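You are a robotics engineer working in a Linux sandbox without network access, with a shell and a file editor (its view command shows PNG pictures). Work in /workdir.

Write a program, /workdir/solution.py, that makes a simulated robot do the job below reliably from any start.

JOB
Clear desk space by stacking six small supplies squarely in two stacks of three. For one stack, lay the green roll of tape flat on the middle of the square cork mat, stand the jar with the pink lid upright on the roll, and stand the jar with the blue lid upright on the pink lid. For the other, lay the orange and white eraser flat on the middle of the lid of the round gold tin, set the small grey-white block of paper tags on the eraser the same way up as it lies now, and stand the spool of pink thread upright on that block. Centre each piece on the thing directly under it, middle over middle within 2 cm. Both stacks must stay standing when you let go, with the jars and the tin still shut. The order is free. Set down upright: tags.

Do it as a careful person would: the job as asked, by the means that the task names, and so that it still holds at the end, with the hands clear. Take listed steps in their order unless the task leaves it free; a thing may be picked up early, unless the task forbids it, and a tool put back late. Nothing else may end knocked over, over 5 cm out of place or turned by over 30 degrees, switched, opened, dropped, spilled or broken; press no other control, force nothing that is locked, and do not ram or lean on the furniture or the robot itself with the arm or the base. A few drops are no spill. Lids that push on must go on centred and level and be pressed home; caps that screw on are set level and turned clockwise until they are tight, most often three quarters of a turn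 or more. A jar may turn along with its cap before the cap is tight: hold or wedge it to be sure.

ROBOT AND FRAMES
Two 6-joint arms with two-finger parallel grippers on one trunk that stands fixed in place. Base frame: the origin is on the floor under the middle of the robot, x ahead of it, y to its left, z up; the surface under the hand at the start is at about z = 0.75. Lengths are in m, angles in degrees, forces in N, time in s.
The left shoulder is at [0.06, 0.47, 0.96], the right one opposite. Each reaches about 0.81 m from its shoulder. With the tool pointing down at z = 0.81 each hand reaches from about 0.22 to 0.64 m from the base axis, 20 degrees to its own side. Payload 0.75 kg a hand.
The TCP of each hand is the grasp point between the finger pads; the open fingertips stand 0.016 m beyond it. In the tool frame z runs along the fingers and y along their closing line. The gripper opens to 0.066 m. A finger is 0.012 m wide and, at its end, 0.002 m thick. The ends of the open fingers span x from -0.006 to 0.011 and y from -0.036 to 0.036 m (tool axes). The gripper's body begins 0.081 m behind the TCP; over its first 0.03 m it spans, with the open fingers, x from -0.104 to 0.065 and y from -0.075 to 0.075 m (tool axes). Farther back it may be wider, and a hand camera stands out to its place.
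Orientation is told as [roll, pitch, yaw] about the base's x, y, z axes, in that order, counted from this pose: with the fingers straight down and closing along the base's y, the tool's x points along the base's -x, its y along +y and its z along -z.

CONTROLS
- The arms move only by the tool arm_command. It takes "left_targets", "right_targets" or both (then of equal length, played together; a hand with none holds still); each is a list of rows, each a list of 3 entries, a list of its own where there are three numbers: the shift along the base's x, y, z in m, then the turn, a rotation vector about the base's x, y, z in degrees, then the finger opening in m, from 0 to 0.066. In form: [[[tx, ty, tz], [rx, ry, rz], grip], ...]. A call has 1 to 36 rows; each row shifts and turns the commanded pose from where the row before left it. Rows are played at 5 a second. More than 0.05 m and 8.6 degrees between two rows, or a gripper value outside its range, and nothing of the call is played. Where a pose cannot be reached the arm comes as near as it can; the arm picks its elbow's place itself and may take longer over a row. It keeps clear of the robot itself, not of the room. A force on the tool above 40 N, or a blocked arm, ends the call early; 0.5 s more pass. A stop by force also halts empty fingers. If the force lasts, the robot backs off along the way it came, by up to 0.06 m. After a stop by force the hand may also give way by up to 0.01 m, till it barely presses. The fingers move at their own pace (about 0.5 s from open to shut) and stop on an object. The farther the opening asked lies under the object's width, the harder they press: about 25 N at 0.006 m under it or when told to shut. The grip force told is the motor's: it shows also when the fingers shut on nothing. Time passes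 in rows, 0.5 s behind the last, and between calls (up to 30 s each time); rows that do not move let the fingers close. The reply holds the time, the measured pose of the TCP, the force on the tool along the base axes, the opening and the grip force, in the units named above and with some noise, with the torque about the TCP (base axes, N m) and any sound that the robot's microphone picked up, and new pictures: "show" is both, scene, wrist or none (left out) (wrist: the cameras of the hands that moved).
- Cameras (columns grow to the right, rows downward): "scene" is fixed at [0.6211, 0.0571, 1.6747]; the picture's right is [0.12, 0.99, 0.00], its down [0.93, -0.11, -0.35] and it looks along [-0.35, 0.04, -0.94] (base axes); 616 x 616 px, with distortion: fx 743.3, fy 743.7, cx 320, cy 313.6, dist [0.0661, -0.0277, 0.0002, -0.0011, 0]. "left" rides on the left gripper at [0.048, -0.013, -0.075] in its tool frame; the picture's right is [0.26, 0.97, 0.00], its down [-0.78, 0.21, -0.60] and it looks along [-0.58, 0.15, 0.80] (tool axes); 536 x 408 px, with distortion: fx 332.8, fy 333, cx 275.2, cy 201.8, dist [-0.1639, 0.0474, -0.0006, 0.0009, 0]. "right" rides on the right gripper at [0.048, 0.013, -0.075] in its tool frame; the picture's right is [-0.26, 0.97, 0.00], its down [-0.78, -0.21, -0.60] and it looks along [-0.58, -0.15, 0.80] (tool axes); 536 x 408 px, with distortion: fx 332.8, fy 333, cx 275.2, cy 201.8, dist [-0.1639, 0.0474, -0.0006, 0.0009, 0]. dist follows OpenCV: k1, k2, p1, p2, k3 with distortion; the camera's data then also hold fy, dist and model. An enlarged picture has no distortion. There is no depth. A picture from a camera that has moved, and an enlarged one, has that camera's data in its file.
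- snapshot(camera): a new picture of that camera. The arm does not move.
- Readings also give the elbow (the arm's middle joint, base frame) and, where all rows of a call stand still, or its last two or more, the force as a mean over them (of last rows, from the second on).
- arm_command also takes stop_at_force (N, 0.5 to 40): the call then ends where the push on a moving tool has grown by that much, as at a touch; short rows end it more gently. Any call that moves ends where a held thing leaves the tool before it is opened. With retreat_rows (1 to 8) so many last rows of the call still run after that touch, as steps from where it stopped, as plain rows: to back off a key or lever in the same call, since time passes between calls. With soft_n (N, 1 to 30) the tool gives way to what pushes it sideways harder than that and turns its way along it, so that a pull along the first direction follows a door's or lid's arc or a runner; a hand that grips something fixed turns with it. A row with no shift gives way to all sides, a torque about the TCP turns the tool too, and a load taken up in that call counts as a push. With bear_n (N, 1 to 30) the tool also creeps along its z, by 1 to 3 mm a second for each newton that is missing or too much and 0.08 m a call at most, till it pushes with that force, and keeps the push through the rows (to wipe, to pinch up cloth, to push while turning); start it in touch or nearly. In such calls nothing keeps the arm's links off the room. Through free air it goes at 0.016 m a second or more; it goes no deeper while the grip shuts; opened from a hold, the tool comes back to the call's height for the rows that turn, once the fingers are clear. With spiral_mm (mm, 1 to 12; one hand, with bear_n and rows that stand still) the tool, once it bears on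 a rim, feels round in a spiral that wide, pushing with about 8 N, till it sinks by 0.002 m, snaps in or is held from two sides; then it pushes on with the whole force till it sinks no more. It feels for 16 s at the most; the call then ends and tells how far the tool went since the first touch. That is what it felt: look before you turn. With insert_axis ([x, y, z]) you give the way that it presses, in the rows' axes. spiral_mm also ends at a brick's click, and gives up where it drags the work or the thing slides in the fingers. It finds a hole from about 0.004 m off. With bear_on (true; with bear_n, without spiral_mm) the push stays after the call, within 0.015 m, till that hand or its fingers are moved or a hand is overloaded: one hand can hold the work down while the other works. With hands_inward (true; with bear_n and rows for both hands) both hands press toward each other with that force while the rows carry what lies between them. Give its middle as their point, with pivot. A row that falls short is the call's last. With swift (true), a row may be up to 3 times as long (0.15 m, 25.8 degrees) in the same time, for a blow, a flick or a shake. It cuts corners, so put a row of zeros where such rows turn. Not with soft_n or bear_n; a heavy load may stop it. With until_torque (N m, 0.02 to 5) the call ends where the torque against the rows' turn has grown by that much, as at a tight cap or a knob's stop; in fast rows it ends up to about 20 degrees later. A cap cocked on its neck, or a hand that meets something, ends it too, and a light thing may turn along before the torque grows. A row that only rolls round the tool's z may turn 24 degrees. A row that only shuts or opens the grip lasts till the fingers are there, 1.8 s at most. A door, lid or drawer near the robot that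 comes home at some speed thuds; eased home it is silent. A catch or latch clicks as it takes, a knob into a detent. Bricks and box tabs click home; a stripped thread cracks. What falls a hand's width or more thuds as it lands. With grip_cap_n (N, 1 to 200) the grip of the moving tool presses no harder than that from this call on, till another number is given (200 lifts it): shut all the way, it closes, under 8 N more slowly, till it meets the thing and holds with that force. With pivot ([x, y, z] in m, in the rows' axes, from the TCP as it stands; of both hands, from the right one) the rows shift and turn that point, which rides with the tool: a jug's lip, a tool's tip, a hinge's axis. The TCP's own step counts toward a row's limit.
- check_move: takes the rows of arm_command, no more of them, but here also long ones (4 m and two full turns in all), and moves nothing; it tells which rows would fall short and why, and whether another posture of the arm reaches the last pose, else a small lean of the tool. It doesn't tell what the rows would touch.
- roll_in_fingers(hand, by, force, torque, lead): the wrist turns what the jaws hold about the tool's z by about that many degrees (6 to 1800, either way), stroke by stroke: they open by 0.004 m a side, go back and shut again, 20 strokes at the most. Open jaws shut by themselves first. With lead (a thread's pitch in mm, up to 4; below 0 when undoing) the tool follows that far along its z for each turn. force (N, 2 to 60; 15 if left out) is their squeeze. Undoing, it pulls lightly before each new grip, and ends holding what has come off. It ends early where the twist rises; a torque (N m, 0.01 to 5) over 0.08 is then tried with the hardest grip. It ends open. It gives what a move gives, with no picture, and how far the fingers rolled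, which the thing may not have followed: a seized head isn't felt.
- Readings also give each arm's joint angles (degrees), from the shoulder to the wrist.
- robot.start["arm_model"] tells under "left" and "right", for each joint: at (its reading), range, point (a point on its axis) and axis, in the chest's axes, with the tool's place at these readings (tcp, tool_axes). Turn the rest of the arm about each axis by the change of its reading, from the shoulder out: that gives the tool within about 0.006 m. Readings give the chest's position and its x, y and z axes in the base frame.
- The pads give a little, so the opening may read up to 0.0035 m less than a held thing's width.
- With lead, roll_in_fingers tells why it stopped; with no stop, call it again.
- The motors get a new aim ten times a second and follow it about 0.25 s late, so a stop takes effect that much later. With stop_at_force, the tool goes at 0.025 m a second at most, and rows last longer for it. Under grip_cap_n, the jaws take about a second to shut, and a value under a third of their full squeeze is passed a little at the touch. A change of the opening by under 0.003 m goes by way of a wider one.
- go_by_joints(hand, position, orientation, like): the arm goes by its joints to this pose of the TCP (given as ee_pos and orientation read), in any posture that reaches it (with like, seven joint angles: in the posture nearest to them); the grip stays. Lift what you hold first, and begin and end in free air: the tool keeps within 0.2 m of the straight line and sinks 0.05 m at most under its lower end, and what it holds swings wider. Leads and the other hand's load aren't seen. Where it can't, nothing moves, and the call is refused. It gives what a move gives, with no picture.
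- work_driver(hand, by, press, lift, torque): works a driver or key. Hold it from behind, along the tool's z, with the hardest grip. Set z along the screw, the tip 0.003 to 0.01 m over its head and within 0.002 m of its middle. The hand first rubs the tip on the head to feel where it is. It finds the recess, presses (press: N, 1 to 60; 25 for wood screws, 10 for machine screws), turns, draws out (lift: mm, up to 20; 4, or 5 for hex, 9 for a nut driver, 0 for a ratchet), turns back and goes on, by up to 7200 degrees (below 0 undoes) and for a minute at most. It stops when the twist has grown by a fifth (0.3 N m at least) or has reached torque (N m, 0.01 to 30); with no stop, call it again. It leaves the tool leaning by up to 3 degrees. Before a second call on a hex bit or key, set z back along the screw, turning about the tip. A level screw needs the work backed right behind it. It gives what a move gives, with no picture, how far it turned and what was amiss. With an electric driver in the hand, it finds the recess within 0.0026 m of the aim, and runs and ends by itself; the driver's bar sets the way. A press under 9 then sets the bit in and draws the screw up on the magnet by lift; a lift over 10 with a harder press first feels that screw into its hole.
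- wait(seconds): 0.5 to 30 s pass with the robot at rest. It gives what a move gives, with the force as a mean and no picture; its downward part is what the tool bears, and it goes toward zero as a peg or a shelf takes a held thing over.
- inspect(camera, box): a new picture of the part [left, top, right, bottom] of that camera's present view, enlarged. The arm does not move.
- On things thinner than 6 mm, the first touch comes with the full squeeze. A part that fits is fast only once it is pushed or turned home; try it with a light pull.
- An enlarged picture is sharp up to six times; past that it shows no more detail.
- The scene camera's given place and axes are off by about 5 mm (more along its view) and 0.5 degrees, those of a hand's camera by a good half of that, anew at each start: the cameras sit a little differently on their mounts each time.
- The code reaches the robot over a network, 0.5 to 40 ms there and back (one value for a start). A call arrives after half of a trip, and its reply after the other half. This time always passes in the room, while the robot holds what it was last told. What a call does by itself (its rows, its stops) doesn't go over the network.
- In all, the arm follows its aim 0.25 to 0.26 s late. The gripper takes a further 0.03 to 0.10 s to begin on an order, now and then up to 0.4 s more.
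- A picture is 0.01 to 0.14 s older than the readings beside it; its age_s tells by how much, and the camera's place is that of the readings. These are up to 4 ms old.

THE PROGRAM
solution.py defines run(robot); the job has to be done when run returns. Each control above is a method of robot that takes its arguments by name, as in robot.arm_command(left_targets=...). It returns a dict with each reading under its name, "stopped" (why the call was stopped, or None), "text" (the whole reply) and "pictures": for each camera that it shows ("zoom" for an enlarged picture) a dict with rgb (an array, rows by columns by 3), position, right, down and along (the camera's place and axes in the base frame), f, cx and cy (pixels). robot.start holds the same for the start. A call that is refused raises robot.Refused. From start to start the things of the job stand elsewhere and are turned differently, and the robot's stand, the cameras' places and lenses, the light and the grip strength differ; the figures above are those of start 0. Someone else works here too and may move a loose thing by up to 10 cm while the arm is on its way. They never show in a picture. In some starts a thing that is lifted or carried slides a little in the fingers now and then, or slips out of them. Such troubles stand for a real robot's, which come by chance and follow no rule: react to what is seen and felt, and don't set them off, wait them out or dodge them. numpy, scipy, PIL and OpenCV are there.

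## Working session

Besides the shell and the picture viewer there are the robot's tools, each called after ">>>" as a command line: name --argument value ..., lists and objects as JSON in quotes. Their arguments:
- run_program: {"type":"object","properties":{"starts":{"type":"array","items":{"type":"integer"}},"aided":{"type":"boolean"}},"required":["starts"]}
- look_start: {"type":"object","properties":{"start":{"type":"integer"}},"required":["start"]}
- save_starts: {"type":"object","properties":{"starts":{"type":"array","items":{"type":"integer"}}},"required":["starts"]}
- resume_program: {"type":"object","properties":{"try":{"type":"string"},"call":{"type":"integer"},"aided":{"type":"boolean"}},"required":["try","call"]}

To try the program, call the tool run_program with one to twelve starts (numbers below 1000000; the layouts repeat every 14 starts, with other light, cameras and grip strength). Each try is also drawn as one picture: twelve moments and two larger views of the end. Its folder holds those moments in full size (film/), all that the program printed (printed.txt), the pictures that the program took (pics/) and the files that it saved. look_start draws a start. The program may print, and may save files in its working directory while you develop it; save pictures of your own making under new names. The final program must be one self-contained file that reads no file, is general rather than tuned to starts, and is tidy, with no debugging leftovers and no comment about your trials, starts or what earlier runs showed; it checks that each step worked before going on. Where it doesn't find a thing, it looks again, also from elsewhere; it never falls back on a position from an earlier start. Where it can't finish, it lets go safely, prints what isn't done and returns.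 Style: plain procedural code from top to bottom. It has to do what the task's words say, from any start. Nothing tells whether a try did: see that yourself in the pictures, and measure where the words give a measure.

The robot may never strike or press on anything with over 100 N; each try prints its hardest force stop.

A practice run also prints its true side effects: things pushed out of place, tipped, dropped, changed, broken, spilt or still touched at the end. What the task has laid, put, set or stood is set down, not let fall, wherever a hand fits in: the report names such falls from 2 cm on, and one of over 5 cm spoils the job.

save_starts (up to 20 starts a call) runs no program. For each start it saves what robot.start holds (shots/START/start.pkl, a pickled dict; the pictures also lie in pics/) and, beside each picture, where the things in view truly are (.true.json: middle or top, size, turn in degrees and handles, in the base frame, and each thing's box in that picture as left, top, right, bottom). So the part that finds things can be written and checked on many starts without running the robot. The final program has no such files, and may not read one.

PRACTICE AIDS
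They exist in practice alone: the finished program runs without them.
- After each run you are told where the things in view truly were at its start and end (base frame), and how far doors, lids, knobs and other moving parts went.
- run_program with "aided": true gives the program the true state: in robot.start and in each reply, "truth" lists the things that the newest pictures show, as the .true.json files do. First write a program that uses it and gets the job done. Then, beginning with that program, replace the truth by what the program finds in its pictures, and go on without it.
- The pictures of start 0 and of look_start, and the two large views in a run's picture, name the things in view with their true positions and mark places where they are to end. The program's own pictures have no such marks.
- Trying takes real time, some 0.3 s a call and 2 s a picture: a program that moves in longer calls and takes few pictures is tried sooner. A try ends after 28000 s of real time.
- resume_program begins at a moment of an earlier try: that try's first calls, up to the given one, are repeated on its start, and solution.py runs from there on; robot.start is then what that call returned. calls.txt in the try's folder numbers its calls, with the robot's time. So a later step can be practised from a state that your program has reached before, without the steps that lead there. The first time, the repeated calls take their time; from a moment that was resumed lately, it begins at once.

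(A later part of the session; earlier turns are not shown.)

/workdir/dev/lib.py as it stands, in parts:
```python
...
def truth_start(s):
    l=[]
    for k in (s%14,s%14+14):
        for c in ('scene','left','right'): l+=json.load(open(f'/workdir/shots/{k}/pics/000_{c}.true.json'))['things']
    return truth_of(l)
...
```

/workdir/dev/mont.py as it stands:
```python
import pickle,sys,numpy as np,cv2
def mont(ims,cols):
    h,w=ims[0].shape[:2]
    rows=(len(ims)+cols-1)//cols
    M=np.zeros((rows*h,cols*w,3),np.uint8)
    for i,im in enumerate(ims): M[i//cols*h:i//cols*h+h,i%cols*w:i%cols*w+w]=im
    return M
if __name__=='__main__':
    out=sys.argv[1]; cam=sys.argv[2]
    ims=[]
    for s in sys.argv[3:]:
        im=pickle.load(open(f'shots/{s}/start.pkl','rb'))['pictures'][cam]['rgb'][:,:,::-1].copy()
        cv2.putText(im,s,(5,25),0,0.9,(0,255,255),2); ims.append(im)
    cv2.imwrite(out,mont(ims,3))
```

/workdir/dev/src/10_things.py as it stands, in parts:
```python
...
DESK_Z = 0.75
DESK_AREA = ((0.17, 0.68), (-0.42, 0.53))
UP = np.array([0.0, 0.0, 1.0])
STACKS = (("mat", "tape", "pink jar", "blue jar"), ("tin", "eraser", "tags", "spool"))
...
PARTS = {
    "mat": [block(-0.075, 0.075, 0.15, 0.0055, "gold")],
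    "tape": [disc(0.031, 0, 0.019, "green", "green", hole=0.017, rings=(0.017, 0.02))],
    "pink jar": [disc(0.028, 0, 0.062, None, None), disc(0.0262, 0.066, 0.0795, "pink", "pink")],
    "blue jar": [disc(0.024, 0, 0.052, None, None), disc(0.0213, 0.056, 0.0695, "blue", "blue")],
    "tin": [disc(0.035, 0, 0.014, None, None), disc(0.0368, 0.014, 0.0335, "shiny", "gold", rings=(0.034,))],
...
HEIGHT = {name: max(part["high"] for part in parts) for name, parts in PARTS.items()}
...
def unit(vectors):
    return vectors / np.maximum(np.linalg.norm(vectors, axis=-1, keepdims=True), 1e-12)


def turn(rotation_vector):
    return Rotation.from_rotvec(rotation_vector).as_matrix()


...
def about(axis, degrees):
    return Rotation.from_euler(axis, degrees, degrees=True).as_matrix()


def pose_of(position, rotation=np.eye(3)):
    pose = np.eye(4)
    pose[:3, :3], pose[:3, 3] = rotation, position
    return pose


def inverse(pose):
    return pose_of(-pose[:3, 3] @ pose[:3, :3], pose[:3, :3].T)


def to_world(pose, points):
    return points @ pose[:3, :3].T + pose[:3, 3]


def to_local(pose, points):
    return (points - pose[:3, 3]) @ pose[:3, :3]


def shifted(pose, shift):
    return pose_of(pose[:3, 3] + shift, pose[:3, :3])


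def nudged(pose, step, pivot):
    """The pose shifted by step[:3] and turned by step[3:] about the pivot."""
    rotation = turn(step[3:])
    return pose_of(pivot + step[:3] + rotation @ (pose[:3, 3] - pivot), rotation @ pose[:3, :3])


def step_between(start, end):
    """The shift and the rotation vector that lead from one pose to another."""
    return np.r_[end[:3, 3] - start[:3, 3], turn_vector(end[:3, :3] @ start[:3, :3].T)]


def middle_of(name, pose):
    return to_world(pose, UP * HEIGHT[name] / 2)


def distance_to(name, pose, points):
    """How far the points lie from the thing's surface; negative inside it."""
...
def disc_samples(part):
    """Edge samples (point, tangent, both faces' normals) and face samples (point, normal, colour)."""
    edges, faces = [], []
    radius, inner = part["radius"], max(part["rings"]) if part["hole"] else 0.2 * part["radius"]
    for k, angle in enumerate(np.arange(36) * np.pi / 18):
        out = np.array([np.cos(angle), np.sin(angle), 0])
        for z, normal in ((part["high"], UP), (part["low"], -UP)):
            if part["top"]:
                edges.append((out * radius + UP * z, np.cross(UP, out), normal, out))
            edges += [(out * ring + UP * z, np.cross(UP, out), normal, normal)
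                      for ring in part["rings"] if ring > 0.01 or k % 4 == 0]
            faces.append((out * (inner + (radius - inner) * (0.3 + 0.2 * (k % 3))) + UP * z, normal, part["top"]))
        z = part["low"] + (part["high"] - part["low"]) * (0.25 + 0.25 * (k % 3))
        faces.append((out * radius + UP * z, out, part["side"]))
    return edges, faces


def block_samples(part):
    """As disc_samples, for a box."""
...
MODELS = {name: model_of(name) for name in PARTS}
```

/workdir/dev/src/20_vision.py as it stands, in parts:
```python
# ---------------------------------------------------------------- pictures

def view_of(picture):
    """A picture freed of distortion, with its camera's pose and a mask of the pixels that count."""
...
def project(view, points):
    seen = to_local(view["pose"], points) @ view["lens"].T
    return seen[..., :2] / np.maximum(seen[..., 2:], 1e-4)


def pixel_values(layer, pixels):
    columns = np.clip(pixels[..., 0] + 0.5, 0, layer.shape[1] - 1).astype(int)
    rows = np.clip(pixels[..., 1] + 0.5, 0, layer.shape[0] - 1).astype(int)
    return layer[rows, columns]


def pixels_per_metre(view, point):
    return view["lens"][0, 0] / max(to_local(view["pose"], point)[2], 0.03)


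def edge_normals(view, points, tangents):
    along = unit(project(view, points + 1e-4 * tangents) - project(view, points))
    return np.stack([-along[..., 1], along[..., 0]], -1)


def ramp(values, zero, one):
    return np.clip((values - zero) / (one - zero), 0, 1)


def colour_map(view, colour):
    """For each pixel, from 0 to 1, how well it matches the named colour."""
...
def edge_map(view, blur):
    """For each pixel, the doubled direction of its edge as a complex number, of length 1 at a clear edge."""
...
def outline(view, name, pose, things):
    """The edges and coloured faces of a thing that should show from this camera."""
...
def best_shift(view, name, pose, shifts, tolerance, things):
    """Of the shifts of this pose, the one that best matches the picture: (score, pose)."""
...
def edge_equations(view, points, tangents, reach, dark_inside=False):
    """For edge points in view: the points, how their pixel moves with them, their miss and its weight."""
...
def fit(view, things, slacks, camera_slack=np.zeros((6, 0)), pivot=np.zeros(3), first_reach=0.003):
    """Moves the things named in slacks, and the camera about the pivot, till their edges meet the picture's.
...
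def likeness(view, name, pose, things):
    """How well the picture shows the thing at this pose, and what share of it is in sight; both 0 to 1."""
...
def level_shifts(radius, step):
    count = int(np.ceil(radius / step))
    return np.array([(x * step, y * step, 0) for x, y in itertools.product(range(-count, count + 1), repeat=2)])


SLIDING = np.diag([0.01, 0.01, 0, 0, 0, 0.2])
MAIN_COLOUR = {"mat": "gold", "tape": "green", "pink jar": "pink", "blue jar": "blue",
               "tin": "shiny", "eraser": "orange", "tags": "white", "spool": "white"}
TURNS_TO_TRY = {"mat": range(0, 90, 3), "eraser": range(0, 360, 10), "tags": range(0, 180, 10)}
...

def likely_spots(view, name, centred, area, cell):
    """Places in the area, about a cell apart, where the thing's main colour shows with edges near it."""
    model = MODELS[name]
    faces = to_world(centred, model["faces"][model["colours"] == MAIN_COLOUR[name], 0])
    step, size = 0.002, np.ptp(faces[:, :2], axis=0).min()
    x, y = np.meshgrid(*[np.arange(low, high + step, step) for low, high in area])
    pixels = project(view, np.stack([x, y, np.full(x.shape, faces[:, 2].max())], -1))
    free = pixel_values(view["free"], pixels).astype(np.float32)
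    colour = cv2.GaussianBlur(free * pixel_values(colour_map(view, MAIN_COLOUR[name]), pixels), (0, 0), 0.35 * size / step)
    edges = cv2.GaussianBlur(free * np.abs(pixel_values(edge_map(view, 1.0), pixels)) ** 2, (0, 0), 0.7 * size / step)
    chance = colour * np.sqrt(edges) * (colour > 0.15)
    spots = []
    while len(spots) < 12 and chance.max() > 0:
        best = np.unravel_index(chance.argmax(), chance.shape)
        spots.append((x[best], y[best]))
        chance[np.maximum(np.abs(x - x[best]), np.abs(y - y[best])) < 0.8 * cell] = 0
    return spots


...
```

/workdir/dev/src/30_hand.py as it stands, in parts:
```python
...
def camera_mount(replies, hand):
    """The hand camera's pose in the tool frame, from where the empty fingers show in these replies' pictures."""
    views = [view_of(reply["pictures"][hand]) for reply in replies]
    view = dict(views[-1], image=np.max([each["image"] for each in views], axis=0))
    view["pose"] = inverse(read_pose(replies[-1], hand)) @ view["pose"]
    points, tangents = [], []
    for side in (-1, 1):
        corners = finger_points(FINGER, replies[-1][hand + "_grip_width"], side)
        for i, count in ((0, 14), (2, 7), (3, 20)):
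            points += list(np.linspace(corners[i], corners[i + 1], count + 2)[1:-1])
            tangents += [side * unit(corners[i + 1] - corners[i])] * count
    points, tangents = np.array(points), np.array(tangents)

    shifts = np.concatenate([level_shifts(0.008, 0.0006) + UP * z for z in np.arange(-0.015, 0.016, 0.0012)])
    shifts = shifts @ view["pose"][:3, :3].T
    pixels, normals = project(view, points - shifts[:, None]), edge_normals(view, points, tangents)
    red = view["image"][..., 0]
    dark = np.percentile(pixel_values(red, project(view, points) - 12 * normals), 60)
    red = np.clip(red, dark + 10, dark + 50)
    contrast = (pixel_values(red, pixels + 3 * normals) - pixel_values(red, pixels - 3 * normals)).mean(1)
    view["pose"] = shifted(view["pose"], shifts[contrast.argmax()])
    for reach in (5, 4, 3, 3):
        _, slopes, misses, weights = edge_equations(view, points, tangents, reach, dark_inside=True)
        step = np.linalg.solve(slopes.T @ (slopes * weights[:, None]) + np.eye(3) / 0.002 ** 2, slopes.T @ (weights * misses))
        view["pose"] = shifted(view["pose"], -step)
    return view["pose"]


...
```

View /workdir/dev/a.png

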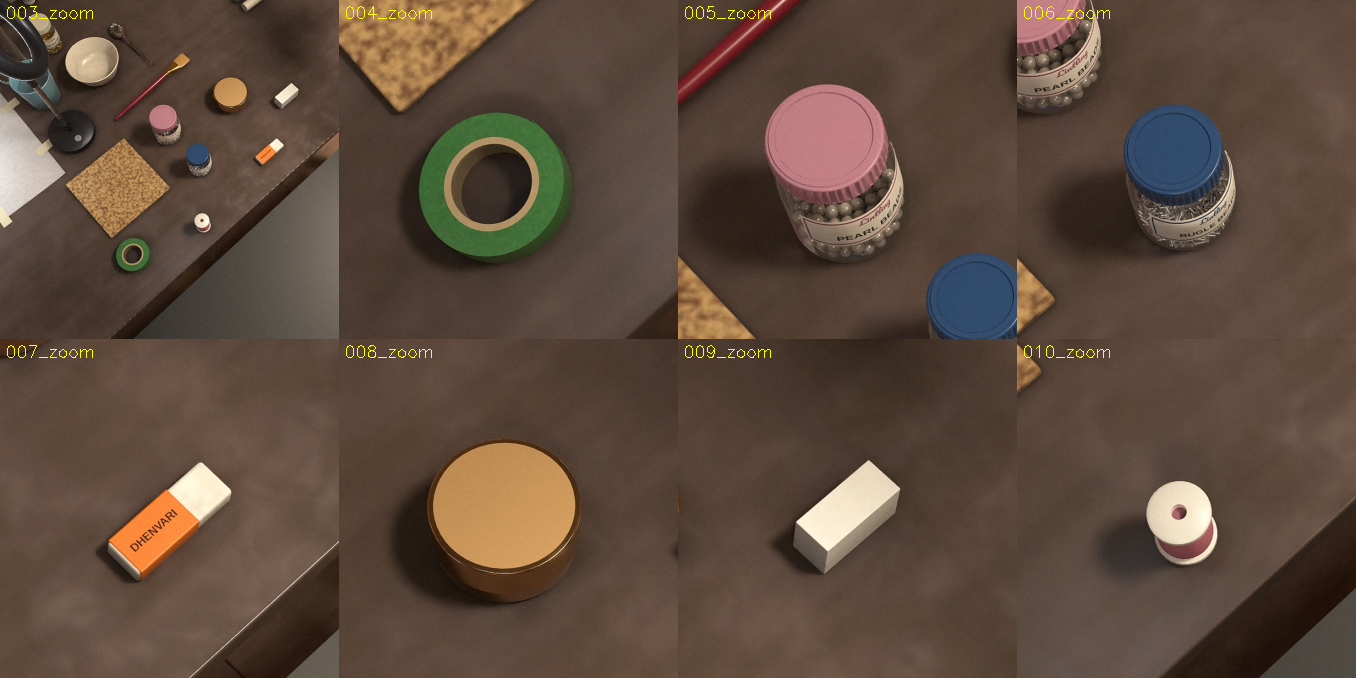

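```bash
cd /workdir/dev; python3 - <<'E'
p='src/20_vision.py'; s=open(p).read()
a=s.index('def likely_spots')
s=s[:a]+'''def likely_spots(view, name, centred, things, cell, count):
    """Places on the desk, a cell apart and off the things, where the thing's main colour shows near edges."""
    model = MODELS[name]
    faces = to_world(centred, model["faces"][model["colours"] == MAIN_COLOUR[name], 0])
    step, size = 0.002, max(np.ptp(faces[:, :2], axis=0).min(), 0.01)
    x, y = np.meshgrid(*[np.arange(low, high + step, step) for low, high in DESK_AREA])
    points = np.stack([x + faces[:, 0].mean(), y + faces[:, 1].mean(), np.full(x.shape, faces[:, 2].max())], -1)
    pixels = project(view, points)
    free = pixel_values(view["free"], pixels).astype(np.float32)
    if name == "tin" and "mat" in things:
        free *= distance_to("mat", things["mat"], points * [1, 1, 0] + UP * DESK_Z) > 0.005
    colour = free * pixel_values(colour_map(view, MAIN_COLOUR[name]), pixels)
    edges = free * np.abs(pixel_values(edge_map(view, 1.0), pixels)) ** 2
    colour, edges = (cv2.GaussianBlur(layer, (0, 0), k * size / step) for layer, k in ((colour, 0.35), (edges, 0.7)))
    chance = colour * np.sqrt(edges) * (colour > 0.15)
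    spots = []
    while len(spots) < count and chance.max() > 0:
        best = np.unravel_index(chance.argmax(), chance.shape)
        spots.append((x[best], y[best]))
        chance[np.maximum(np.abs(x - x[best]), np.abs(y - y[best])) < 0.8 * cell] = 0
    return spots


def rated(view, name, pose, things, reach):
    """Slides the pose onto the picture's edges: (how surely the thing is there, pose)."""
    pose = fit(view, {**things, name: pose}, {name: SLIDING}, first_reach=reach)[0][name]
    match, share = likeness(view, name, pose, things)
    return match * ramp(share, 0.1, 0.4), pose


def search(view, name, resting, things):
    """The likeliest places of the thing, at the height and attitude of the resting pose: (sureness, pose)."""
    cell, step = (0.06, 0.004) if name == "mat" else (0.03, 0.002)
    centred = shifted(resting, -middle_of(name, resting) * [1, 1, 0])
    turns = TURNS_TO_TRY.get(name, (0,) if abs(resting[2, 2]) > 0.9 else range(0, 360, 10))
    found = []
    for x, y in likely_spots(view, name, centred, things, cell, 30 if len(turns) == 1 else 10):
        found.append(max((best_shift(view, name, pose_of((x, y, 0), about("z", angle)) @ centred,
                                     level_shifts(cell / 2, step), step, things) for angle in turns), key=first))
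    found = [rated(view, name, pose, things, 1.5 * step)
             for score, pose in sorted(found, key=first, reverse=True)[:4] if score > 0.1]
    return sorted(found, key=first, reverse=True)


'''
open(p,'w').write(s)
E
mv src/30_hand.py old_30_hand.py
cat > src/30_arm.py <<'E'
# ---------------------------------------------------------------- the arms

FULL_OPENING = 0.066
FINGERS_DOWN = np.diag([-1.0, 1.0, -1.0])
JOINTS = [0, 1, 3, 4, 5, 6]
ROW_LIMITS = np.array([0.048, np.radians(8.4)])

# What the motors' readings may be off by: each joint's zero, the sag of shoulder and elbow, a shift, a turn.
ERROR_SPREAD = np.r_[np.radians([1.5, 1.5, 2, 3.5, 3.5, 3.5, 2, 2]), 0.01, 0.01, 0.006, np.radians([0.7, 0.7, 0.7])]


def read_pose(reply, hand):
    return pose_of(reply[hand + "_ee_pos"], about("xyz", reply[hand + "_orientation"]) @ FINGERS_DOWN)


def arm_of(start, hand):
    """All that is known of an arm. Its lag is how far each joint's command lies beyond its reading."""
    model, chest = start["arm_model"][hand], pose_of(start["chest position"], np.array(start["chest axes"]).T)
    angles = np.radians(model["at"])[JOINTS]
    return dict(hand=hand, side=1 if hand == "left" else -1, home=read_pose(start, hand), zero=angles,
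                points=to_world(chest, np.array(model["point"])[JOINTS]), limits=np.radians(model["range"])[JOINTS],
                axes=unit(np.array(model["axis"])[JOINTS] @ chest[:3, :3].T),
                angles=angles, lag=np.zeros(6), lag_bias=np.zeros(6),
                errors=np.zeros(len(ERROR_SPREAD)), doubt=np.diag(ERROR_SPREAD ** 2), last_look=None,
                opening=FULL_OPENING, width=start[hand + "_grip_width"], mount=None, held=None, in_hand=None)


def forward(arm, angles):
    """The tool's pose as the motors read it, and how it shifts and turns with each joint."""
    carried, points, axes = np.eye(4), [], []
    for point, axis, rotation in zip(arm["points"], arm["axes"], turn(arm["axes"] * (angles - arm["zero"])[:, None])):
        points.append(to_world(carried, point))
        axes.append(carried[:3, :3] @ axis)
        carried = carried @ pose_of(point - rotation @ point, rotation)
    pose = carried @ arm["home"]
    return pose, np.hstack([np.cross(axes, pose[:3, 3] - points), axes]).T


def error_effects(jacobian):
    """How each error of ERROR_SPREAD shifts and turns the tool."""
    return np.hstack([jacobian, jacobian[:, 1:3] * jacobian[2, 1:3], np.eye(6)])


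def tool_pose(arm):
    """Where the tool truly is, as far as that is known."""
    pose, jacobian = forward(arm, arm["angles"])
    return nudged(pose, error_effects(jacobian) @ arm["errors"], pose[:3, 3])


def angles_for(arm, goal, angles, errors):
    """The joint angles near the given ones at which an arm with these errors has its tool at the goal."""
    for _ in range(30):
        pose, jacobian = forward(arm, angles)
        miss = step_between(nudged(pose, error_effects(jacobian) @ errors, pose[:3, 3]), goal)
        if np.abs(miss).max() < 3e-5:
            break
        change = np.linalg.solve(jacobian.T @ jacobian + 1e-4 * np.eye(6), jacobian.T @ miss)
        angles = np.clip(angles + change / max(1, np.abs(change).max() / 0.4), *arm["limits"].T)
    return angles


def dragging_lag(arm, angles, change):
    """The lag at which each joint overcomes its friction in the direction of the change."""
    lever = abs(forward(arm, angles)[1][2, 1])
    return np.radians(np.where(change > 0, [0.2, 0.8, 0.45, 0.12, 0.3, 0.2],
                               [-0.2, 0.15 - 3.6 * lever, -0.55, -0.12, -0.3, -0.2])) + arm["lag_bias"]


def path_between(start, goal, pace):
    """Poses a row apart that ease from start to goal, at most the pace in m apart."""
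    ends = np.array([np.r_[pose[:3, 3], Rotation.from_matrix(pose[:3, :3] @ FINGERS_DOWN).as_euler("xyz", degrees=True)]
                     for pose in (start, goal)])
    way = ends[1] - ends[0]
    count = int(1.6 * max(np.linalg.norm(way[:3]) / pace, np.linalg.norm(way[3:]) / 7)) + 1
    shares = (1 - np.cos(np.linspace(0, np.pi, count + 1)[1:])) / 2
    return [pose_of(row[:3], about("xyz", row[3:]) @ FINGERS_DOWN) for row in ends[0] + shares[:, None] * way]


def rows_for(step, opening):
    count = int(np.max(np.linalg.norm(step.reshape(2, 3), axis=1) / ROW_LIMITS)) + 1
    return [[(step[:3] / count).tolist(), np.degrees(step[3:] / count).tolist(), float(opening)]] * count


def play(robot, arm, rows, command, **options):
    """Plays rows that end at the commanded joint angles, and takes in the readings. Returns the last reply."""
    hand = arm["hand"]
    for k in range(0, len(rows), 36):
        reply = robot.arm_command(**{hand + "_targets": rows[k:k + 36]}, **options)
        if cut_short(reply):
            break
    arm["angles"] = angles_for(arm, read_pose(reply, hand), np.radians(reply[hand + "_joint angles"])[JOINTS],
                               np.zeros(len(ERROR_SPREAD)))
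    arm["lag"], arm["width"] = command - arm["angles"], reply[hand + "_grip_width"]
    return reply


def cut_short(reply):
    return bool(reply["stopped"]) or "short" in reply["text"]


def move(robot, arm, goal, pace=0.03):
    """Moves the tool straight to the goal, leading each joint by its friction. Tells whether nothing stopped it."""
    angles, lag, stroke = arm["angles"], arm["lag"], np.zeros(6)
    command, rows, stages = forward(arm, angles + lag)[0], [], []
    for pose in path_between(tool_pose(arm), goal, pace):
        change = angles_for(arm, pose, angles, arm["errors"]) - angles
        angles, stroke = angles + change, np.where(stroke * change > 0, stroke + change, change)
        missing = dragging_lag(arm, angles, change) - lag
        lag = lag + missing * (1 - np.exp(-np.abs(change) / np.where(missing * change > 0, 0.0015, 0.03)))
        stages.append((angles, lag))
        previous, command = command, forward(arm, angles + lag)[0]
        rows += rows_for(step_between(previous, command), arm["opening"])
    if cut_short(play(robot, arm, rows, angles + lag)):
        arm["lag"] = min(stages, key=lambda stage: np.linalg.norm(stage[0] - arm["angles"]))[1]
        return False
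    surplus = arm["lag"] - lag
    arm["lag_bias"] += 0.6 * surplus * ((stroke - surplus) * np.sign(stroke) > 0.003)
    return True


def settle(robot, arm, goal, tolerance=0.0012):
    """Moves to the goal and corrects what friction leaves over. Tells whether the tool got there."""
    for _ in range(4):
        if not move(robot, arm, goal, 0.012):
            return False
        miss = step_between(tool_pose(arm), goal)
        if np.hypot(*miss[:2]) < tolerance and abs(miss[2]) < 2 * tolerance:
            break
    return np.linalg.norm(miss[:3]) < 0.005


def hold_still(robot, arm, rows=1, **options):
    return play(robot, arm, rows_for(np.zeros(6), arm["opening"]) * rows, arm["angles"] + arm["lag"], **options)


def set_fingers(robot, arm, opening, rows=1):
    arm["opening"] = float(np.clip(opening, 0, FULL_OPENING))
    hold_still(robot, arm, rows)


E
cat > src/40_hand_camera.py <<'E'
# ---------------------------------------------------------------- the hand cameras

PINCH = np.array([0.0036, 0.0, 0.0157])  # midway between the fingertips, in the tool frame

# Corners of the finger on the tool's +y side, with y counted from its pad. The first five run along its outline.
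FINGER = np.array([(0.0153, 0.0173, -0.019), (0.0087, 0.0012, 0.0157), (0.0087, 0, 0.0157), (-0.0015, 0, 0.0157),
                   (-0.0242, 0.0063, -0.048), (-0.032, 0.0085, -0.07), (-0.032, 0.042, -0.07),
                   (0.02, 0.032, -0.05), (0.02, 0.0055, -0.045)])
KNUCKLE = np.array([(x, y, z) for y in (0.005, 0.03) for x, z in ((0.03, -0.049), (0.031, -0.06), (0.015, -0.075))])

LANDMARK_SLACK = np.diag([0.002, 0.002, 0.0006, 0.012, 0.012, 0.04])
HELD_SLACK = np.diag([0.004, 0.001, 0.004, 0.03, 0.15, 0.04])
SEEN = 0.4  # the least likeness at which a thing counts as seen where it is expected


def finger_points(points, opening, side):
    return (points + [0, opening / 2, 0]) * [1, side, 1]


def mask_out(view, points):
    """Takes the pixels between the points out of those that count."""
    covered = np.zeros(view["free"].shape, np.uint8)
    pixels = np.clip(project(view, points), -9000, 9000).round().astype(np.int32)
    cv2.fillConvexPoly(covered, cv2.convexHull(pixels), 1)
    view["free"] = view["free"] & (cv2.dilate(covered, np.ones((9, 9), np.uint8)) == 0)


def camera_mount(replies, hand):
    """The hand camera's pose in the tool frame, from where the empty fingers show in these replies' pictures."""
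    views = [view_of(reply["pictures"][hand]) for reply in replies]
    view = dict(views[-1], image=np.max([each["image"] for each in views], axis=0))
    view["pose"] = inverse(read_pose(replies[-1], hand)) @ view["pose"]
    points, tangents = [], []
    for side in (-1, 1):
        corners = finger_points(FINGER, replies[-1][hand + "_grip_width"], side)
        for i, count in ((0, 14), (2, 7), (3, 20)):
            points += list(np.linspace(corners[i], corners[i + 1], count + 2)[1:-1])
            tangents += [side * unit(corners[i + 1] - corners[i])] * count
    points, tangents = np.array(points), np.array(tangents)

    shifts = np.concatenate([level_shifts(0.008, 0.0006) + UP * z for z in np.arange(-0.015, 0.016, 0.0012)])
    shifts = shifts @ view["pose"][:3, :3].T
    pixels, normals = project(view, points - shifts[:, None]), edge_normals(view, points, tangents)
    red = view["image"][..., 0]
    dark = np.percentile(pixel_values(red, project(view, points) - 12 * normals), 60)
    red = np.clip(red, dark + 10, dark + 50)
    contrast = (pixel_values(red, pixels + 3 * normals) - pixel_values(red, pixels - 3 * normals)).mean(1)
    view["pose"] = shifted(view["pose"], shifts[contrast.argmax()])
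    for reach in (5, 4, 3, 3):
        _, slopes, misses, weights = edge_equations(view, points, tangents, reach, dark_inside=True)
        matrix = slopes.T @ (slopes * weights[:, None]) + np.eye(3) / 0.002 ** 2
        view["pose"] = shifted(view["pose"], -np.linalg.solve(matrix, slopes.T @ (weights * misses)))
    return view["pose"]


def in_sight(view, things):
    """The names of the things of which enough shows in the picture to go by."""
    near = [name for name, pose in things.items() if 0.04 < to_local(view["pose"], middle_of(name, pose))[2] < 0.5]
    return [name for name in near if likeness(view, name, things[name], things)[1] > 0.25]


def rough_errors(view, things, slack, pivot):
    """How much of each of the camera's errors the most things agree on, each sought by itself in the picture."""
    sightings = []
    for name in in_sight(view, things):
        middle = middle_of(name, things[name])
        across = np.linalg.svd([middle - view["pose"][:3, 3]])[2][1:]
        effect = -np.c_[across, np.cross(middle - pivot, across)] @ slack
        radius = 3 * np.linalg.norm(effect, 2) + 0.006
        step = max(radius / 20, 0.001)
        score, pose = best_shift(view, name, things[name], level_shifts(radius, step)[:, :2] @ across, step, things)
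        noise = 0.002 + step / 2
        sightings.append((score, effect / noise, across @ (pose - things[name])[:3, 3] / noise))
    best = (0.0, np.zeros(slack.shape[1]))
    for count in range(len(sightings)):
        for chosen in itertools.combinations(sightings, count + 1):
            scores, effects, shifts = zip(*chosen)
            effects, shifts = np.vstack(effects), np.hstack(shifts)
            amounts = np.linalg.solve(effects.T @ effects + np.eye(slack.shape[1]), effects.T @ shifts)
            strain = amounts @ amounts + np.sum((effects @ amounts - shifts) ** 2)
            best = max(best, (20 * ramp(np.array(scores), 0.05, 0.4).sum() - strain, amounts), key=first)
    return best[1]


def register(view, arm, things):
    """Corrects the arm's errors and the places of the things in sight by the picture. Returns the things seen."""
    tool, effects = tool_pose(arm), error_effects(forward(arm, arm["angles"])[1])
    travel = 0 if arm["last_look"] is None else np.linalg.norm(arm["angles"] - arm["last_look"])
    arm["doubt"][-6:, -6:] += np.diag(np.repeat([0.0005 + 0.002 * travel, 0.002 + 0.006 * travel], 3) ** 2)
    root = np.linalg.cholesky(arm["doubt"])
    slack, pivot = effects @ root, tool[:3, 3]
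    rough = rough_errors(view, things, slack, pivot)
    camera = view["pose"] = nudged(view["pose"], slack @ rough, pivot)
    names = in_sight(view, things)
    while names:
        reach = np.clip(np.linalg.norm(slack[:3], 2), 0.004, 0.008)
        fitted, fine, covariance = fit(view, things, dict.fromkeys(names, LANDMARK_SLACK), slack, pivot, reach)
        seen = [name for name in names if likeness(view, name, fitted[name], fitted)[0] > SEEN]
        if seen == names:
            arm.update(errors=arm["errors"] + root @ (rough + fine), doubt=root @ covariance @ root.T,
                       last_look=arm["angles"])
            arm["errors"][-6:] += step_between(tool_pose(arm), view["pose"] @ inverse(arm["mount"]))
            for name in names:
                middle = middle_of(name, things[name])
                step = np.r_[middle_of(name, fitted[name]) - middle, step_between(things[name], fitted[name])[3:]]
                things[name] = nudged(things[name], step * [1, 1, 0, 0, 0, 1], middle)
            break
        names, view["pose"] = seen, camera
    return names


def refit_held(view, arm):
    """Finds how the held thing now sits between the fingers. Tells whether it was seen."""
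    name, tool = arm["held"], tool_pose(arm)
    axes, pinch = tool[:3, :3], to_world(tool, PINCH)
    shifts = level_shifts(0.012, 0.0015)[:, :2] @ axes.T[[0, 2]]
    guesses = [best_shift(view, name, nudged(tool @ arm["in_hand"], np.r_[0, 0, 0, axes[:, 1] * angle], pinch),
                          shifts, 0.0015, {}) for angle in np.radians(np.arange(-24, 25, 6))]
    found = []
    for guess, bonus in ((tool @ arm["in_hand"], 0.05), (max(guesses, key=first)[1], 0)):
        pose = fit(view, {name: guess}, {name: block_diag(axes, axes) @ HELD_SLACK})[0][name]
        found.append((likeness(view, name, pose, {})[0] + bonus, pose))
    match, pose = max(found, key=first)
    if match > SEEN:
        arm["in_hand"] = inverse(tool) @ pose
    return match > SEEN


def look(robot, arm, things):
    """Takes a hand picture and learns from it. Returns the view and the names of the things seen where expected."""
    view, tool = view_of(hold_still(robot, arm, show="wrist")["pictures"][arm["hand"]]), tool_pose(arm)
    view["pose"] = tool @ arm["mount"]
    for corners, side in itertools.product((FINGER, KNUCKLE), (-1, 1)):
        mask_out(view, to_world(tool, finger_points(corners, arm["width"], side)))
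    seen = []
    if arm["held"]:
        seen += [arm["held"]] * int(refit_held(view, arm))
        mask_out(view, to_world(tool @ arm["in_hand"], MODELS[arm["held"]]["hull"]))
    return view, seen + register(view, arm, things)


E
cat > src/50_plan.py <<'E'
# ---------------------------------------------------------------- planning

REACH = 0.585  # the farthest that the wrist is sent from the shoulder
WRIST = np.array([0, 0, -0.2])
LEANS = (0, 10, 20, 30, 40)

# Where the fingertips meet in the thing's frame, and how wide the thing is there. The roll is taken by its wall.
GRIPS = {"tape": ((0, 0.024, 0.006), 0.014), "pink jar": ((0, 0, 0.045), 0.056), "blue jar": ((0, 0, 0.036), 0.048),
         "eraser": ((0, 0, 0.004), 0.022), "tags": ((0, 0, 0.009), 0.022), "spool": ((0, 0, 0.022), 0.024)}

FINGER_SURFACE = np.concatenate([np.linspace(FINGER[a], FINGER[b], 6) for a, b in ((1, 0), (0, 7), (2, 8), (3, 5), (3, 6))])
BODY_SURFACE = np.array(
    [(x, y, -0.075) for x in np.linspace(-0.035, 0.035, 4) for y in np.linspace(-0.078, 0.078, 9)]
    + [(x, y, z) for x in np.linspace(-0.112, 0.068, 10) for y in (-0.03, 0, 0.03) for z in (-0.075, -0.135)]
    + [(x, y, z) for x in (-0.04, 0.04) for y in (-0.04, 0.04) for z in (-0.17, -0.21)])


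def hand_surface(opening):
    return np.concatenate([finger_points(FINGER_SURFACE, opening, side) for side in (-1, 1)] + [BODY_SURFACE])


def opening_for(name):
    return min(GRIPS[name][1] + 0.02, FULL_OPENING)


def gaps_to(things, points):
    """For each thing, the least distance of each set of points from it."""
    return np.array([distance_to(name, pose, points).min(-1) for name, pose in things.items()] + [points[..., 0, 2]])


def without(things, name):
    return {other: pose for other, pose in things.items() if other != name}


def awkwardness(arm, tools, surface, things):
    """A cost for each tool pose: of stretching, of twisting the wrist and of coming near things. 100 is too much."""
    points = np.einsum("nij,pj->npi", tools[:, :3, :3], surface) + tools[:, None, :3, 3]
    stretch = tools[:, :3, :3] @ WRIST + tools[:, :3, 3] - arm["points"][1]
    length, outward = np.linalg.norm(stretch, axis=1), unit(stretch * [1, 1, 0])
    twist = np.arccos(np.clip((tools[:, :3, 1] * np.cross(UP, outward)).sum(1), -1, 1))
    slope = np.arcsin(stretch[:, 2] / length) - np.arccos(np.minimum(length / (REACH + 0.02), 1))
    forearm = outward * np.cos(slope)[:, None] + UP * np.sin(slope)[:, None]
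    bend = np.arccos(np.clip((forearm * tools[:, :3, 2]).sum(1), -1, 1))
    gaps = gaps_to(things, points)
    beyond = points[..., 0].max(1) - max([pose[0, 3] for pose in things.values()] + [tools[:, 0, 3].max()])
    return (3 * ramp(length, REACH - 0.07, REACH) ** 2 + 100 * (length > REACH) + 100 * ramp(length, 0.2, 0.12)
            + twist ** 2 + 100 * (twist > 2.0) + 5 * ramp(bend, 0.5, 0.1) + 5 * ramp(beyond, 0.03, 0.12)
            + (2 * ramp(gaps, 0.02, 0) + 20 * ramp(gaps, 0.005, -0.003)).sum(0)
            + 100 * ramp(points[:, -len(BODY_SURFACE):, 2].min(1), DESK_Z + 0.008, DESK_Z))


def spins(name):
    """The turns about its upright axis that leave the thing's shape as it is."""
    return [pose_of(0, about("z", angle)) for angle in range(0, 360, 15 if PARTS[name][0]["radius"] else 180)]


def grips(name):
    """The ways to hold the thing: (cost, the tool's pose in the thing's frame)."""
    point = np.array(GRIPS[name][0])
    for lean, side in itertools.product(LEANS, (-1, 1) if point[1] else (1,)):
        place = point * [1, side, 1] + np.sin(np.radians(lean)) * np.array([0.003, 0, 0.003])
        yield (lean / (15 if point[1] else 30)) ** 2, pose_of(place, about("y", -lean) @ FINGERS_DOWN) @ pose_of(-PINCH)


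def plan_for(arm, things, name, goals):
    """The easiest way for this arm to bring the thing to one of the goal poses.

    In the plan, take is the tool's pose in the thing's present frame, and leave the tool's pose at the goal.
    """
    others, surface, plans = without(things, name), hand_surface(opening_for(name)), []
    for cost, grip in grips(name):
        takes, leaves = np.array(spins(name)) @ grip, np.array(goals) @ grip
        taking, leaving = (awkwardness(arm, tools, surface, others) for tools in (things[name] @ takes, leaves))
        plans.append((cost + taking.min() + leaving.min(),
                      dict(arm=arm, take=takes[taking.argmin()], leave=leaves[leaving.argmin()],
                           goal=goals[leaving.argmin()])))
    return min(plans, key=first)


def top_of(name, pose):
    return middle_of(name, pose) + UP * HEIGHT[name] / 2


def any_turn(place, step):
    return [pose_of(place, about("z", angle)) for angle in range(0, 360, step)]


def goals_on(things, name, support):
    """The poses in which the thing sits rightly on its support. The tags lie along the eraser."""
    place = top_of(support, things[support])
    if name == "tags":
        return [pose_of(place, about("z", heading(things[support]) + angle)) for angle in (0, 180)]
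    return any_turn(place, 15)


def heading(pose):
    return np.degrees(np.arctan2(pose[1, 0], pose[0, 0]))


def goals_between_arms(things, name):
    """Poses at the roomiest spots of the desk, among the things, that both arms reach."""
    front = min(pose[0, 3] for pose in things.values())
    spots = level_shifts(0.1, 0.01) + [front + 0.1, 0, DESK_Z]
    room = gaps_to(without(things, name), spots[:, None]).min(0)
    costs = 8 * ramp(room, 0.06, 0.02) + 100 * (room < 0.022) + 30 * np.hypot(spots[:, 0], np.abs(spots[:, 1]) + 0.47)
    return [pose for spot in spots[np.argsort(costs)[:3]] for pose in any_turn(spot, 20)]


def way_is_clear(arm, things, poses, margin):
    surface = hand_surface(arm["width"])
    if arm["held"]:
        surface = np.r_[surface, to_world(arm["in_hand"], MODELS[arm["held"]]["hull"])]
    return gaps_to(things, np.concatenate([to_world(pose, surface) for pose in poses])).min() > margin


def at_height(pose, height):
    return shifted(pose, UP * (height - pose[2, 3]))


def travel(robot, arm, things, goal, floor=DESK_Z):
    """Moves the tool to the goal, across no lower than the floor and high enough to clear every thing."""
    start = tool_pose(arm)
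    for height in np.arange(floor, DESK_Z + 0.3, 0.01):
        ends = [at_height(pose, max(height, pose[2, 3])) for pose in (start, goal)]
        if way_is_clear(arm, things, path_between(*ends, 0.02), 0.012):
            break
    stops = [ends[0]] * int(height > start[2, 3] + 0.002) + [ends[1]] * int(height > goal[2, 3] + 0.002) + [goal]
    return all(move(robot, arm, stop) for stop in stops)


def viewpoint(view, arm, things, support, above):
    """A tool pose near the one above the support from which the hand camera sees it past the held thing."""
    tools = np.array([shifted(above, shift + UP * rise) for shift in level_shifts(0.075, 0.025) for rise in (0, 0.025)])
    costs = awkwardness(arm, tools, hand_surface(arm["width"]), things)
    choices = [(-np.inf, above)]
    for tool, cost in zip(tools, costs):
        if cost < 100 and way_is_clear(arm, things, [tool], 0.014):
            camera = dict(view, pose=tool @ arm["mount"])
            shape = outline(camera, support, things[support], things)
            share = pixel_values(view["free"], project(camera, shape["edges"])).sum() / shape["whole"]
            away = np.linalg.norm((tool - above)[:3, 3] * [1, 1, 2])
            choices.append((min(share, 0.8) - 3 * away - 0.05 * cost, tool))
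    return max(choices, key=first)[1]


E
cat > src/60_survey.py <<'E'
# ---------------------------------------------------------------- finding the things

SAFE_HEIGHT = DESK_Z + 0.13  # of an empty tool, over anything that stands on the desk by itself
SURE = 0.62  # the least likeness at which a thing counts as found in a new place

# Where a hand looks over the desk from: x, y toward its own side, and its turn toward the other side.
LOOKOUTS = ((0.3, 0.24, 35), (0.38, 0.17, 85), (0.28, 0.36, 70), (0.27, 0.1, 85), (0.27, 0.36, 0), (0.42, 0.38, 75))


def lookout(arm, x, y, angle, height=0.23):
    return pose_of((x, arm["side"] * y, DESK_Z + height), about("z", -arm["side"] * angle) @ FINGERS_DOWN)


def park(robot, arm, things):
    """Takes the hand to the side, out of the way of the scene camera and the other arm."""
    goal = lookout(arm, 0.28, 0.53, 0, 0.3)
    for _ in range(3):
        if np.linalg.norm((tool_pose(arm) - goal)[:3, 3]) > 0.05:
            travel(robot, arm, things, goal, DESK_Z + 0.2)


def get_bearings(robot, arm, things):
    """Learns the arm's errors afresh from two wide views of the things."""
    arm.update(errors=np.zeros(len(ERROR_SPREAD)), doubt=np.diag(ERROR_SPREAD ** 2), last_look=None)
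    for place in LOOKOUTS[:2]:
        travel(robot, arm, things, lookout(arm, *place), SAFE_HEIGHT)
        look(robot, arm, things)


def close_up(robot, scene, name, pose, things):
    """Checks a place in an enlarged scene picture: (how surely the thing is there, its pose)."""
    middle = middle_of(name, pose)
    half = (0.14 if name == "mat" else 0.085) * pixels_per_metre(scene, middle)
    centre = np.clip(project(scene, middle), half, np.array(scene["free"].shape[::-1]) - 10 - half)
    box = [int(edge) for edge in np.r_[centre - half, centre + half]]
    view = view_of(robot.inspect(camera="scene", box=box)["pictures"]["zoom"])
    pose = best_shift(view, name, pose, level_shifts(0.012, 0.001), 0.001, things)[1]
    return rated(view, name, pose, things, 0.003)


def resting_poses(name, things):
    return [pose_of(UP * DESK_Z)]


def find_in_scene(robot, scene, name, expected, things):
    """The thing's pose as the scene camera shows it, tried first where it is expected; None if it doesn't show."""
    best = (SURE, None)
    if expected is not None:
        sureness, pose = close_up(robot, scene, name, expected, things)
        if sureness > SEEN:
            return pose
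    for resting in resting_poses(name, things):
        for _, pose in search(scene, name, resting, things)[:3]:
            best = max(best, close_up(robot, scene, name, pose, things), key=first)
            if best[0] > 0.75:
                return best[1]
    return best[1]


def survey(robot, arms, expected):
    """Finds the things with the scene camera, and with the hand cameras those that it doesn't show."""
    for arm in arms:
        park(robot, arm, expected)
    scene, things = view_of(robot.snapshot(camera="scene")["pictures"]["scene"]), {}
    for stack in STACKS:
        for name, above in zip(stack[::-1], (None,) + stack[::-1]):
            if above in things and rests_on({**expected, above: things[above]}, above, name):
                pose = shifted(expected[name], (things[above] - expected[above])[:3, 3])
            else:
                pose = find_in_scene(robot, scene, name, expected.get(name), things)
            if pose is not None:
                things[name] = pose
    for arm in arms[::-1]:
        for place in LOOKOUTS:
            missing = [name for name in PARTS if name not in things]
            if missing:
                travel(robot, arm, {**expected, **things}, lookout(arm, *place), SAFE_HEIGHT)
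                view, _ = look(robot, arm, things)
                for name in missing:
                    found = [each for resting in resting_poses(name, things) for each in search(view, name, resting, things)]
                    sureness, pose = max(found + [(0, None)], key=first)
                    if sureness > SURE:
                        things[name] = pose
        park(robot, arm, things)
    return things


E
cat > src/70_steps.py <<'E'
# ---------------------------------------------------------------- the job

HOVER = 0.02  # how high a held thing hangs over what it leaves or comes to
MOST_OFF_CENTRE = {"tape": 0.012, "pink jar": 0.01, "blue jar": 0.012, "eraser": 0.012, "tags": 0.007, "spool": 0.007}


def rests_on(things, name, support):
    """Whether the thing stands level and centred on the support."""
    if name not in things or support not in things:
        return False
    miss = top_of(name, things[name]) - UP * HEIGHT[name] - top_of(support, things[support])
    return np.hypot(*miss[:2]) < MOST_OFF_CENTRE[name] and abs(miss[2]) < 0.003 and things[name][2, 2] > 0.98


def is_holding(arm):
    return abs(arm["width"] + 0.0015 - GRIPS[arm["held"]][1]) < 0.006


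def pick(robot, arm, things, name, take):
    """Takes the thing, looking at it on the way down, and lifts it a little. Tells whether it is in the hand."""
    arm["opening"] = FULL_OPENING
    just_over = HEIGHT[name] - GRIPS[name][0][2] + 0.012
    if not travel(robot, arm, things, shifted(things[name] @ take, UP * (just_over + 0.05)), SAFE_HEIGHT):
        return False
    for rise in (just_over, 0):
        if name not in look(robot, arm, things)[1]:
            return False
        arm["opening"] = opening_for(name)
        if not settle(robot, arm, shifted(things[name] @ take, UP * just_over), 0.002):
            return False
    if not settle(robot, arm, things[name] @ take):
        return False
    set_fingers(robot, arm, 0, rows=3)
    tool = tool_pose(arm)
    arm.update(held=name, in_hand=inverse(tool) @ things.pop(name))
    arm["in_hand"][1, 3] = inverse(take)[1, 3]
    return is_holding(arm) and move(robot, arm, shifted(tool, UP * HOVER), 0.012) and is_holding(arm)


def tool_for(arm, leave, goal):
    """The tool pose near leave that puts the held thing, as it sits in the fingers, upright at the goal's place."""
    held = leave @ arm["in_hand"]
    levelling = Rotation.align_vectors([UP], [held[:3, 2]])[0].as_matrix()
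    rotation = levelling @ held[:3, :3]
    if not PARTS[arm["held"]][0]["radius"]:
        rotation = about("z", (heading(goal) - heading(rotation) + 90) % 180 - 90) @ rotation
    return pose_of(goal[:3, 3], rotation) @ inverse(arm["in_hand"])


def lower_to_touch(robot, arm, goal, leeway=0.006):
    """Lowers the tool in small steps till it sinks no more. Tells whether that was near the goal's height."""
    stalls = 0
    for _ in range(60):
        height = tool_pose(arm)[2, 3]
        if height < goal[2, 3] - leeway or not move(robot, arm, at_height(goal, height - 0.002)):
            return False
        stalls = stalls + 1 if height - tool_pose(arm)[2, 3] < 0.0007 else 0
        if stalls >= (2 if height < goal[2, 3] + 0.003 else 4):
            return height < goal[2, 3] + leeway
    return False


def let_go(robot, arm, things):
    """Opens the fingers gently and lifts them clear of what they held."""
    name, tool = arm["held"], tool_pose(arm)
    things[name] = tool @ arm["in_hand"]
    set_fingers(robot, arm, arm["width"] + 0.005)
    set_fingers(robot, arm, opening_for(name))
    arm["held"] = None
    move(robot, arm, shifted(tool, UP * (HEIGHT[name] - GRIPS[name][0][2] + 0.02)), 0.012)


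def place(robot, arm, things, support, plan):
    """Carries the held thing to its goal, on the support or on the desk, and sets it down there."""
    name, goal = arm["held"], plan["goal"]
    view, seen = look(robot, arm, things)
    on_support = inverse(things[support]) @ goal if support else None
    above = shifted(tool_for(arm, plan["leave"], goal), UP * HOVER)
    if support:
        if not travel(robot, arm, things, viewpoint(view, arm, things, support, above)):
            return False
        if support not in look(robot, arm, things)[1]:
            return False
        goal = things[support] @ on_support
    if not travel(robot, arm, things, shifted(tool_for(arm, plan["leave"], goal), UP * HOVER)):
        return False
    for _ in range(2):
        if name not in look(robot, arm, things)[1] or not is_holding(arm):
            return False
        goal = things[support] @ on_support if support else goal
        tool = tool_for(arm, plan["leave"], goal)
        if not settle(robot, arm, shifted(tool, UP * 0.007)):
            return False
    if not lower_to_touch(robot, arm, tool):
        return False
    let_go(robot, arm, things)
    things[name] = at_height(pose_of(things[name][:3, 3], (tool @ arm["in_hand"])[:3, :3]), goal[2, 3])
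    return name in look(robot, arm, things)[1]


def transfer(robot, arms, things, name, support):
    """Brings the thing onto the support, or first to where the other hand reaches it. Tells whether that worked."""
    cost, plan = min((plan_for(arm, things, name, goals_on(things, name, support)) for arm in arms), key=first)
    if cost >= 100:
        support = None
        cost, plan = min((plan_for(arm, things, name, goals_between_arms(things, name)) for arm in arms), key=first)
    if cost >= 100:
        return False
    arm = plan["arm"]
    for other in arms:
        if other is not arm:
            park(robot, other, things)
    if arm["last_look"] is None:
        get_bearings(robot, arm, things)
    worked = pick(robot, arm, things, name, plan["take"]) and place(robot, arm, things, support, plan)
    if arm["held"]:
        if is_holding(arm):
            lower_to_touch(robot, arm, at_height(tool_pose(arm), DESK_Z + 0.02))
        let_go(robot, arm, things)
    return worked


def next_piece(things, stack):
    """The lowest piece of the stack that isn't in place, with its support; None if the stack is done."""
    return next(((name, support) for support, name in zip(stack, stack[1:]) if not rests_on(things, name, support)), None)


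def run(robot):
    arms = [arm_of(robot.start, hand) for hand in ("left", "right")]
    for arm in arms:
        park(robot, arm, {})
        arm["mount"] = camera_mount([robot.start, hold_still(robot, arm, show="wrist")], arm["hand"])
    things = survey(robot, arms, {})
    tries = dict.fromkeys(PARTS, 0)
    while True:
        steps = [step for step in (next_piece(things, stack) for stack in STACKS) if step and tries[step[0]] < 3]
        if not steps:
            break
        name, support = steps[0]
        tries[name] += 1
        worked = name in things and support in things and transfer(robot, arms, things, name, support)
        if not worked or not any(next_piece(things, stack) for stack in STACKS):
            things = survey(robot, arms, things)
    for arm in arms:
        park(robot, arm, things)
    for stack in STACKS:
        step = next_piece(things, stack)
        print(f"Not done: the {step[0]} is not on the {step[1]}." if step else f"The stack on the {stack[0]} stands.")
E
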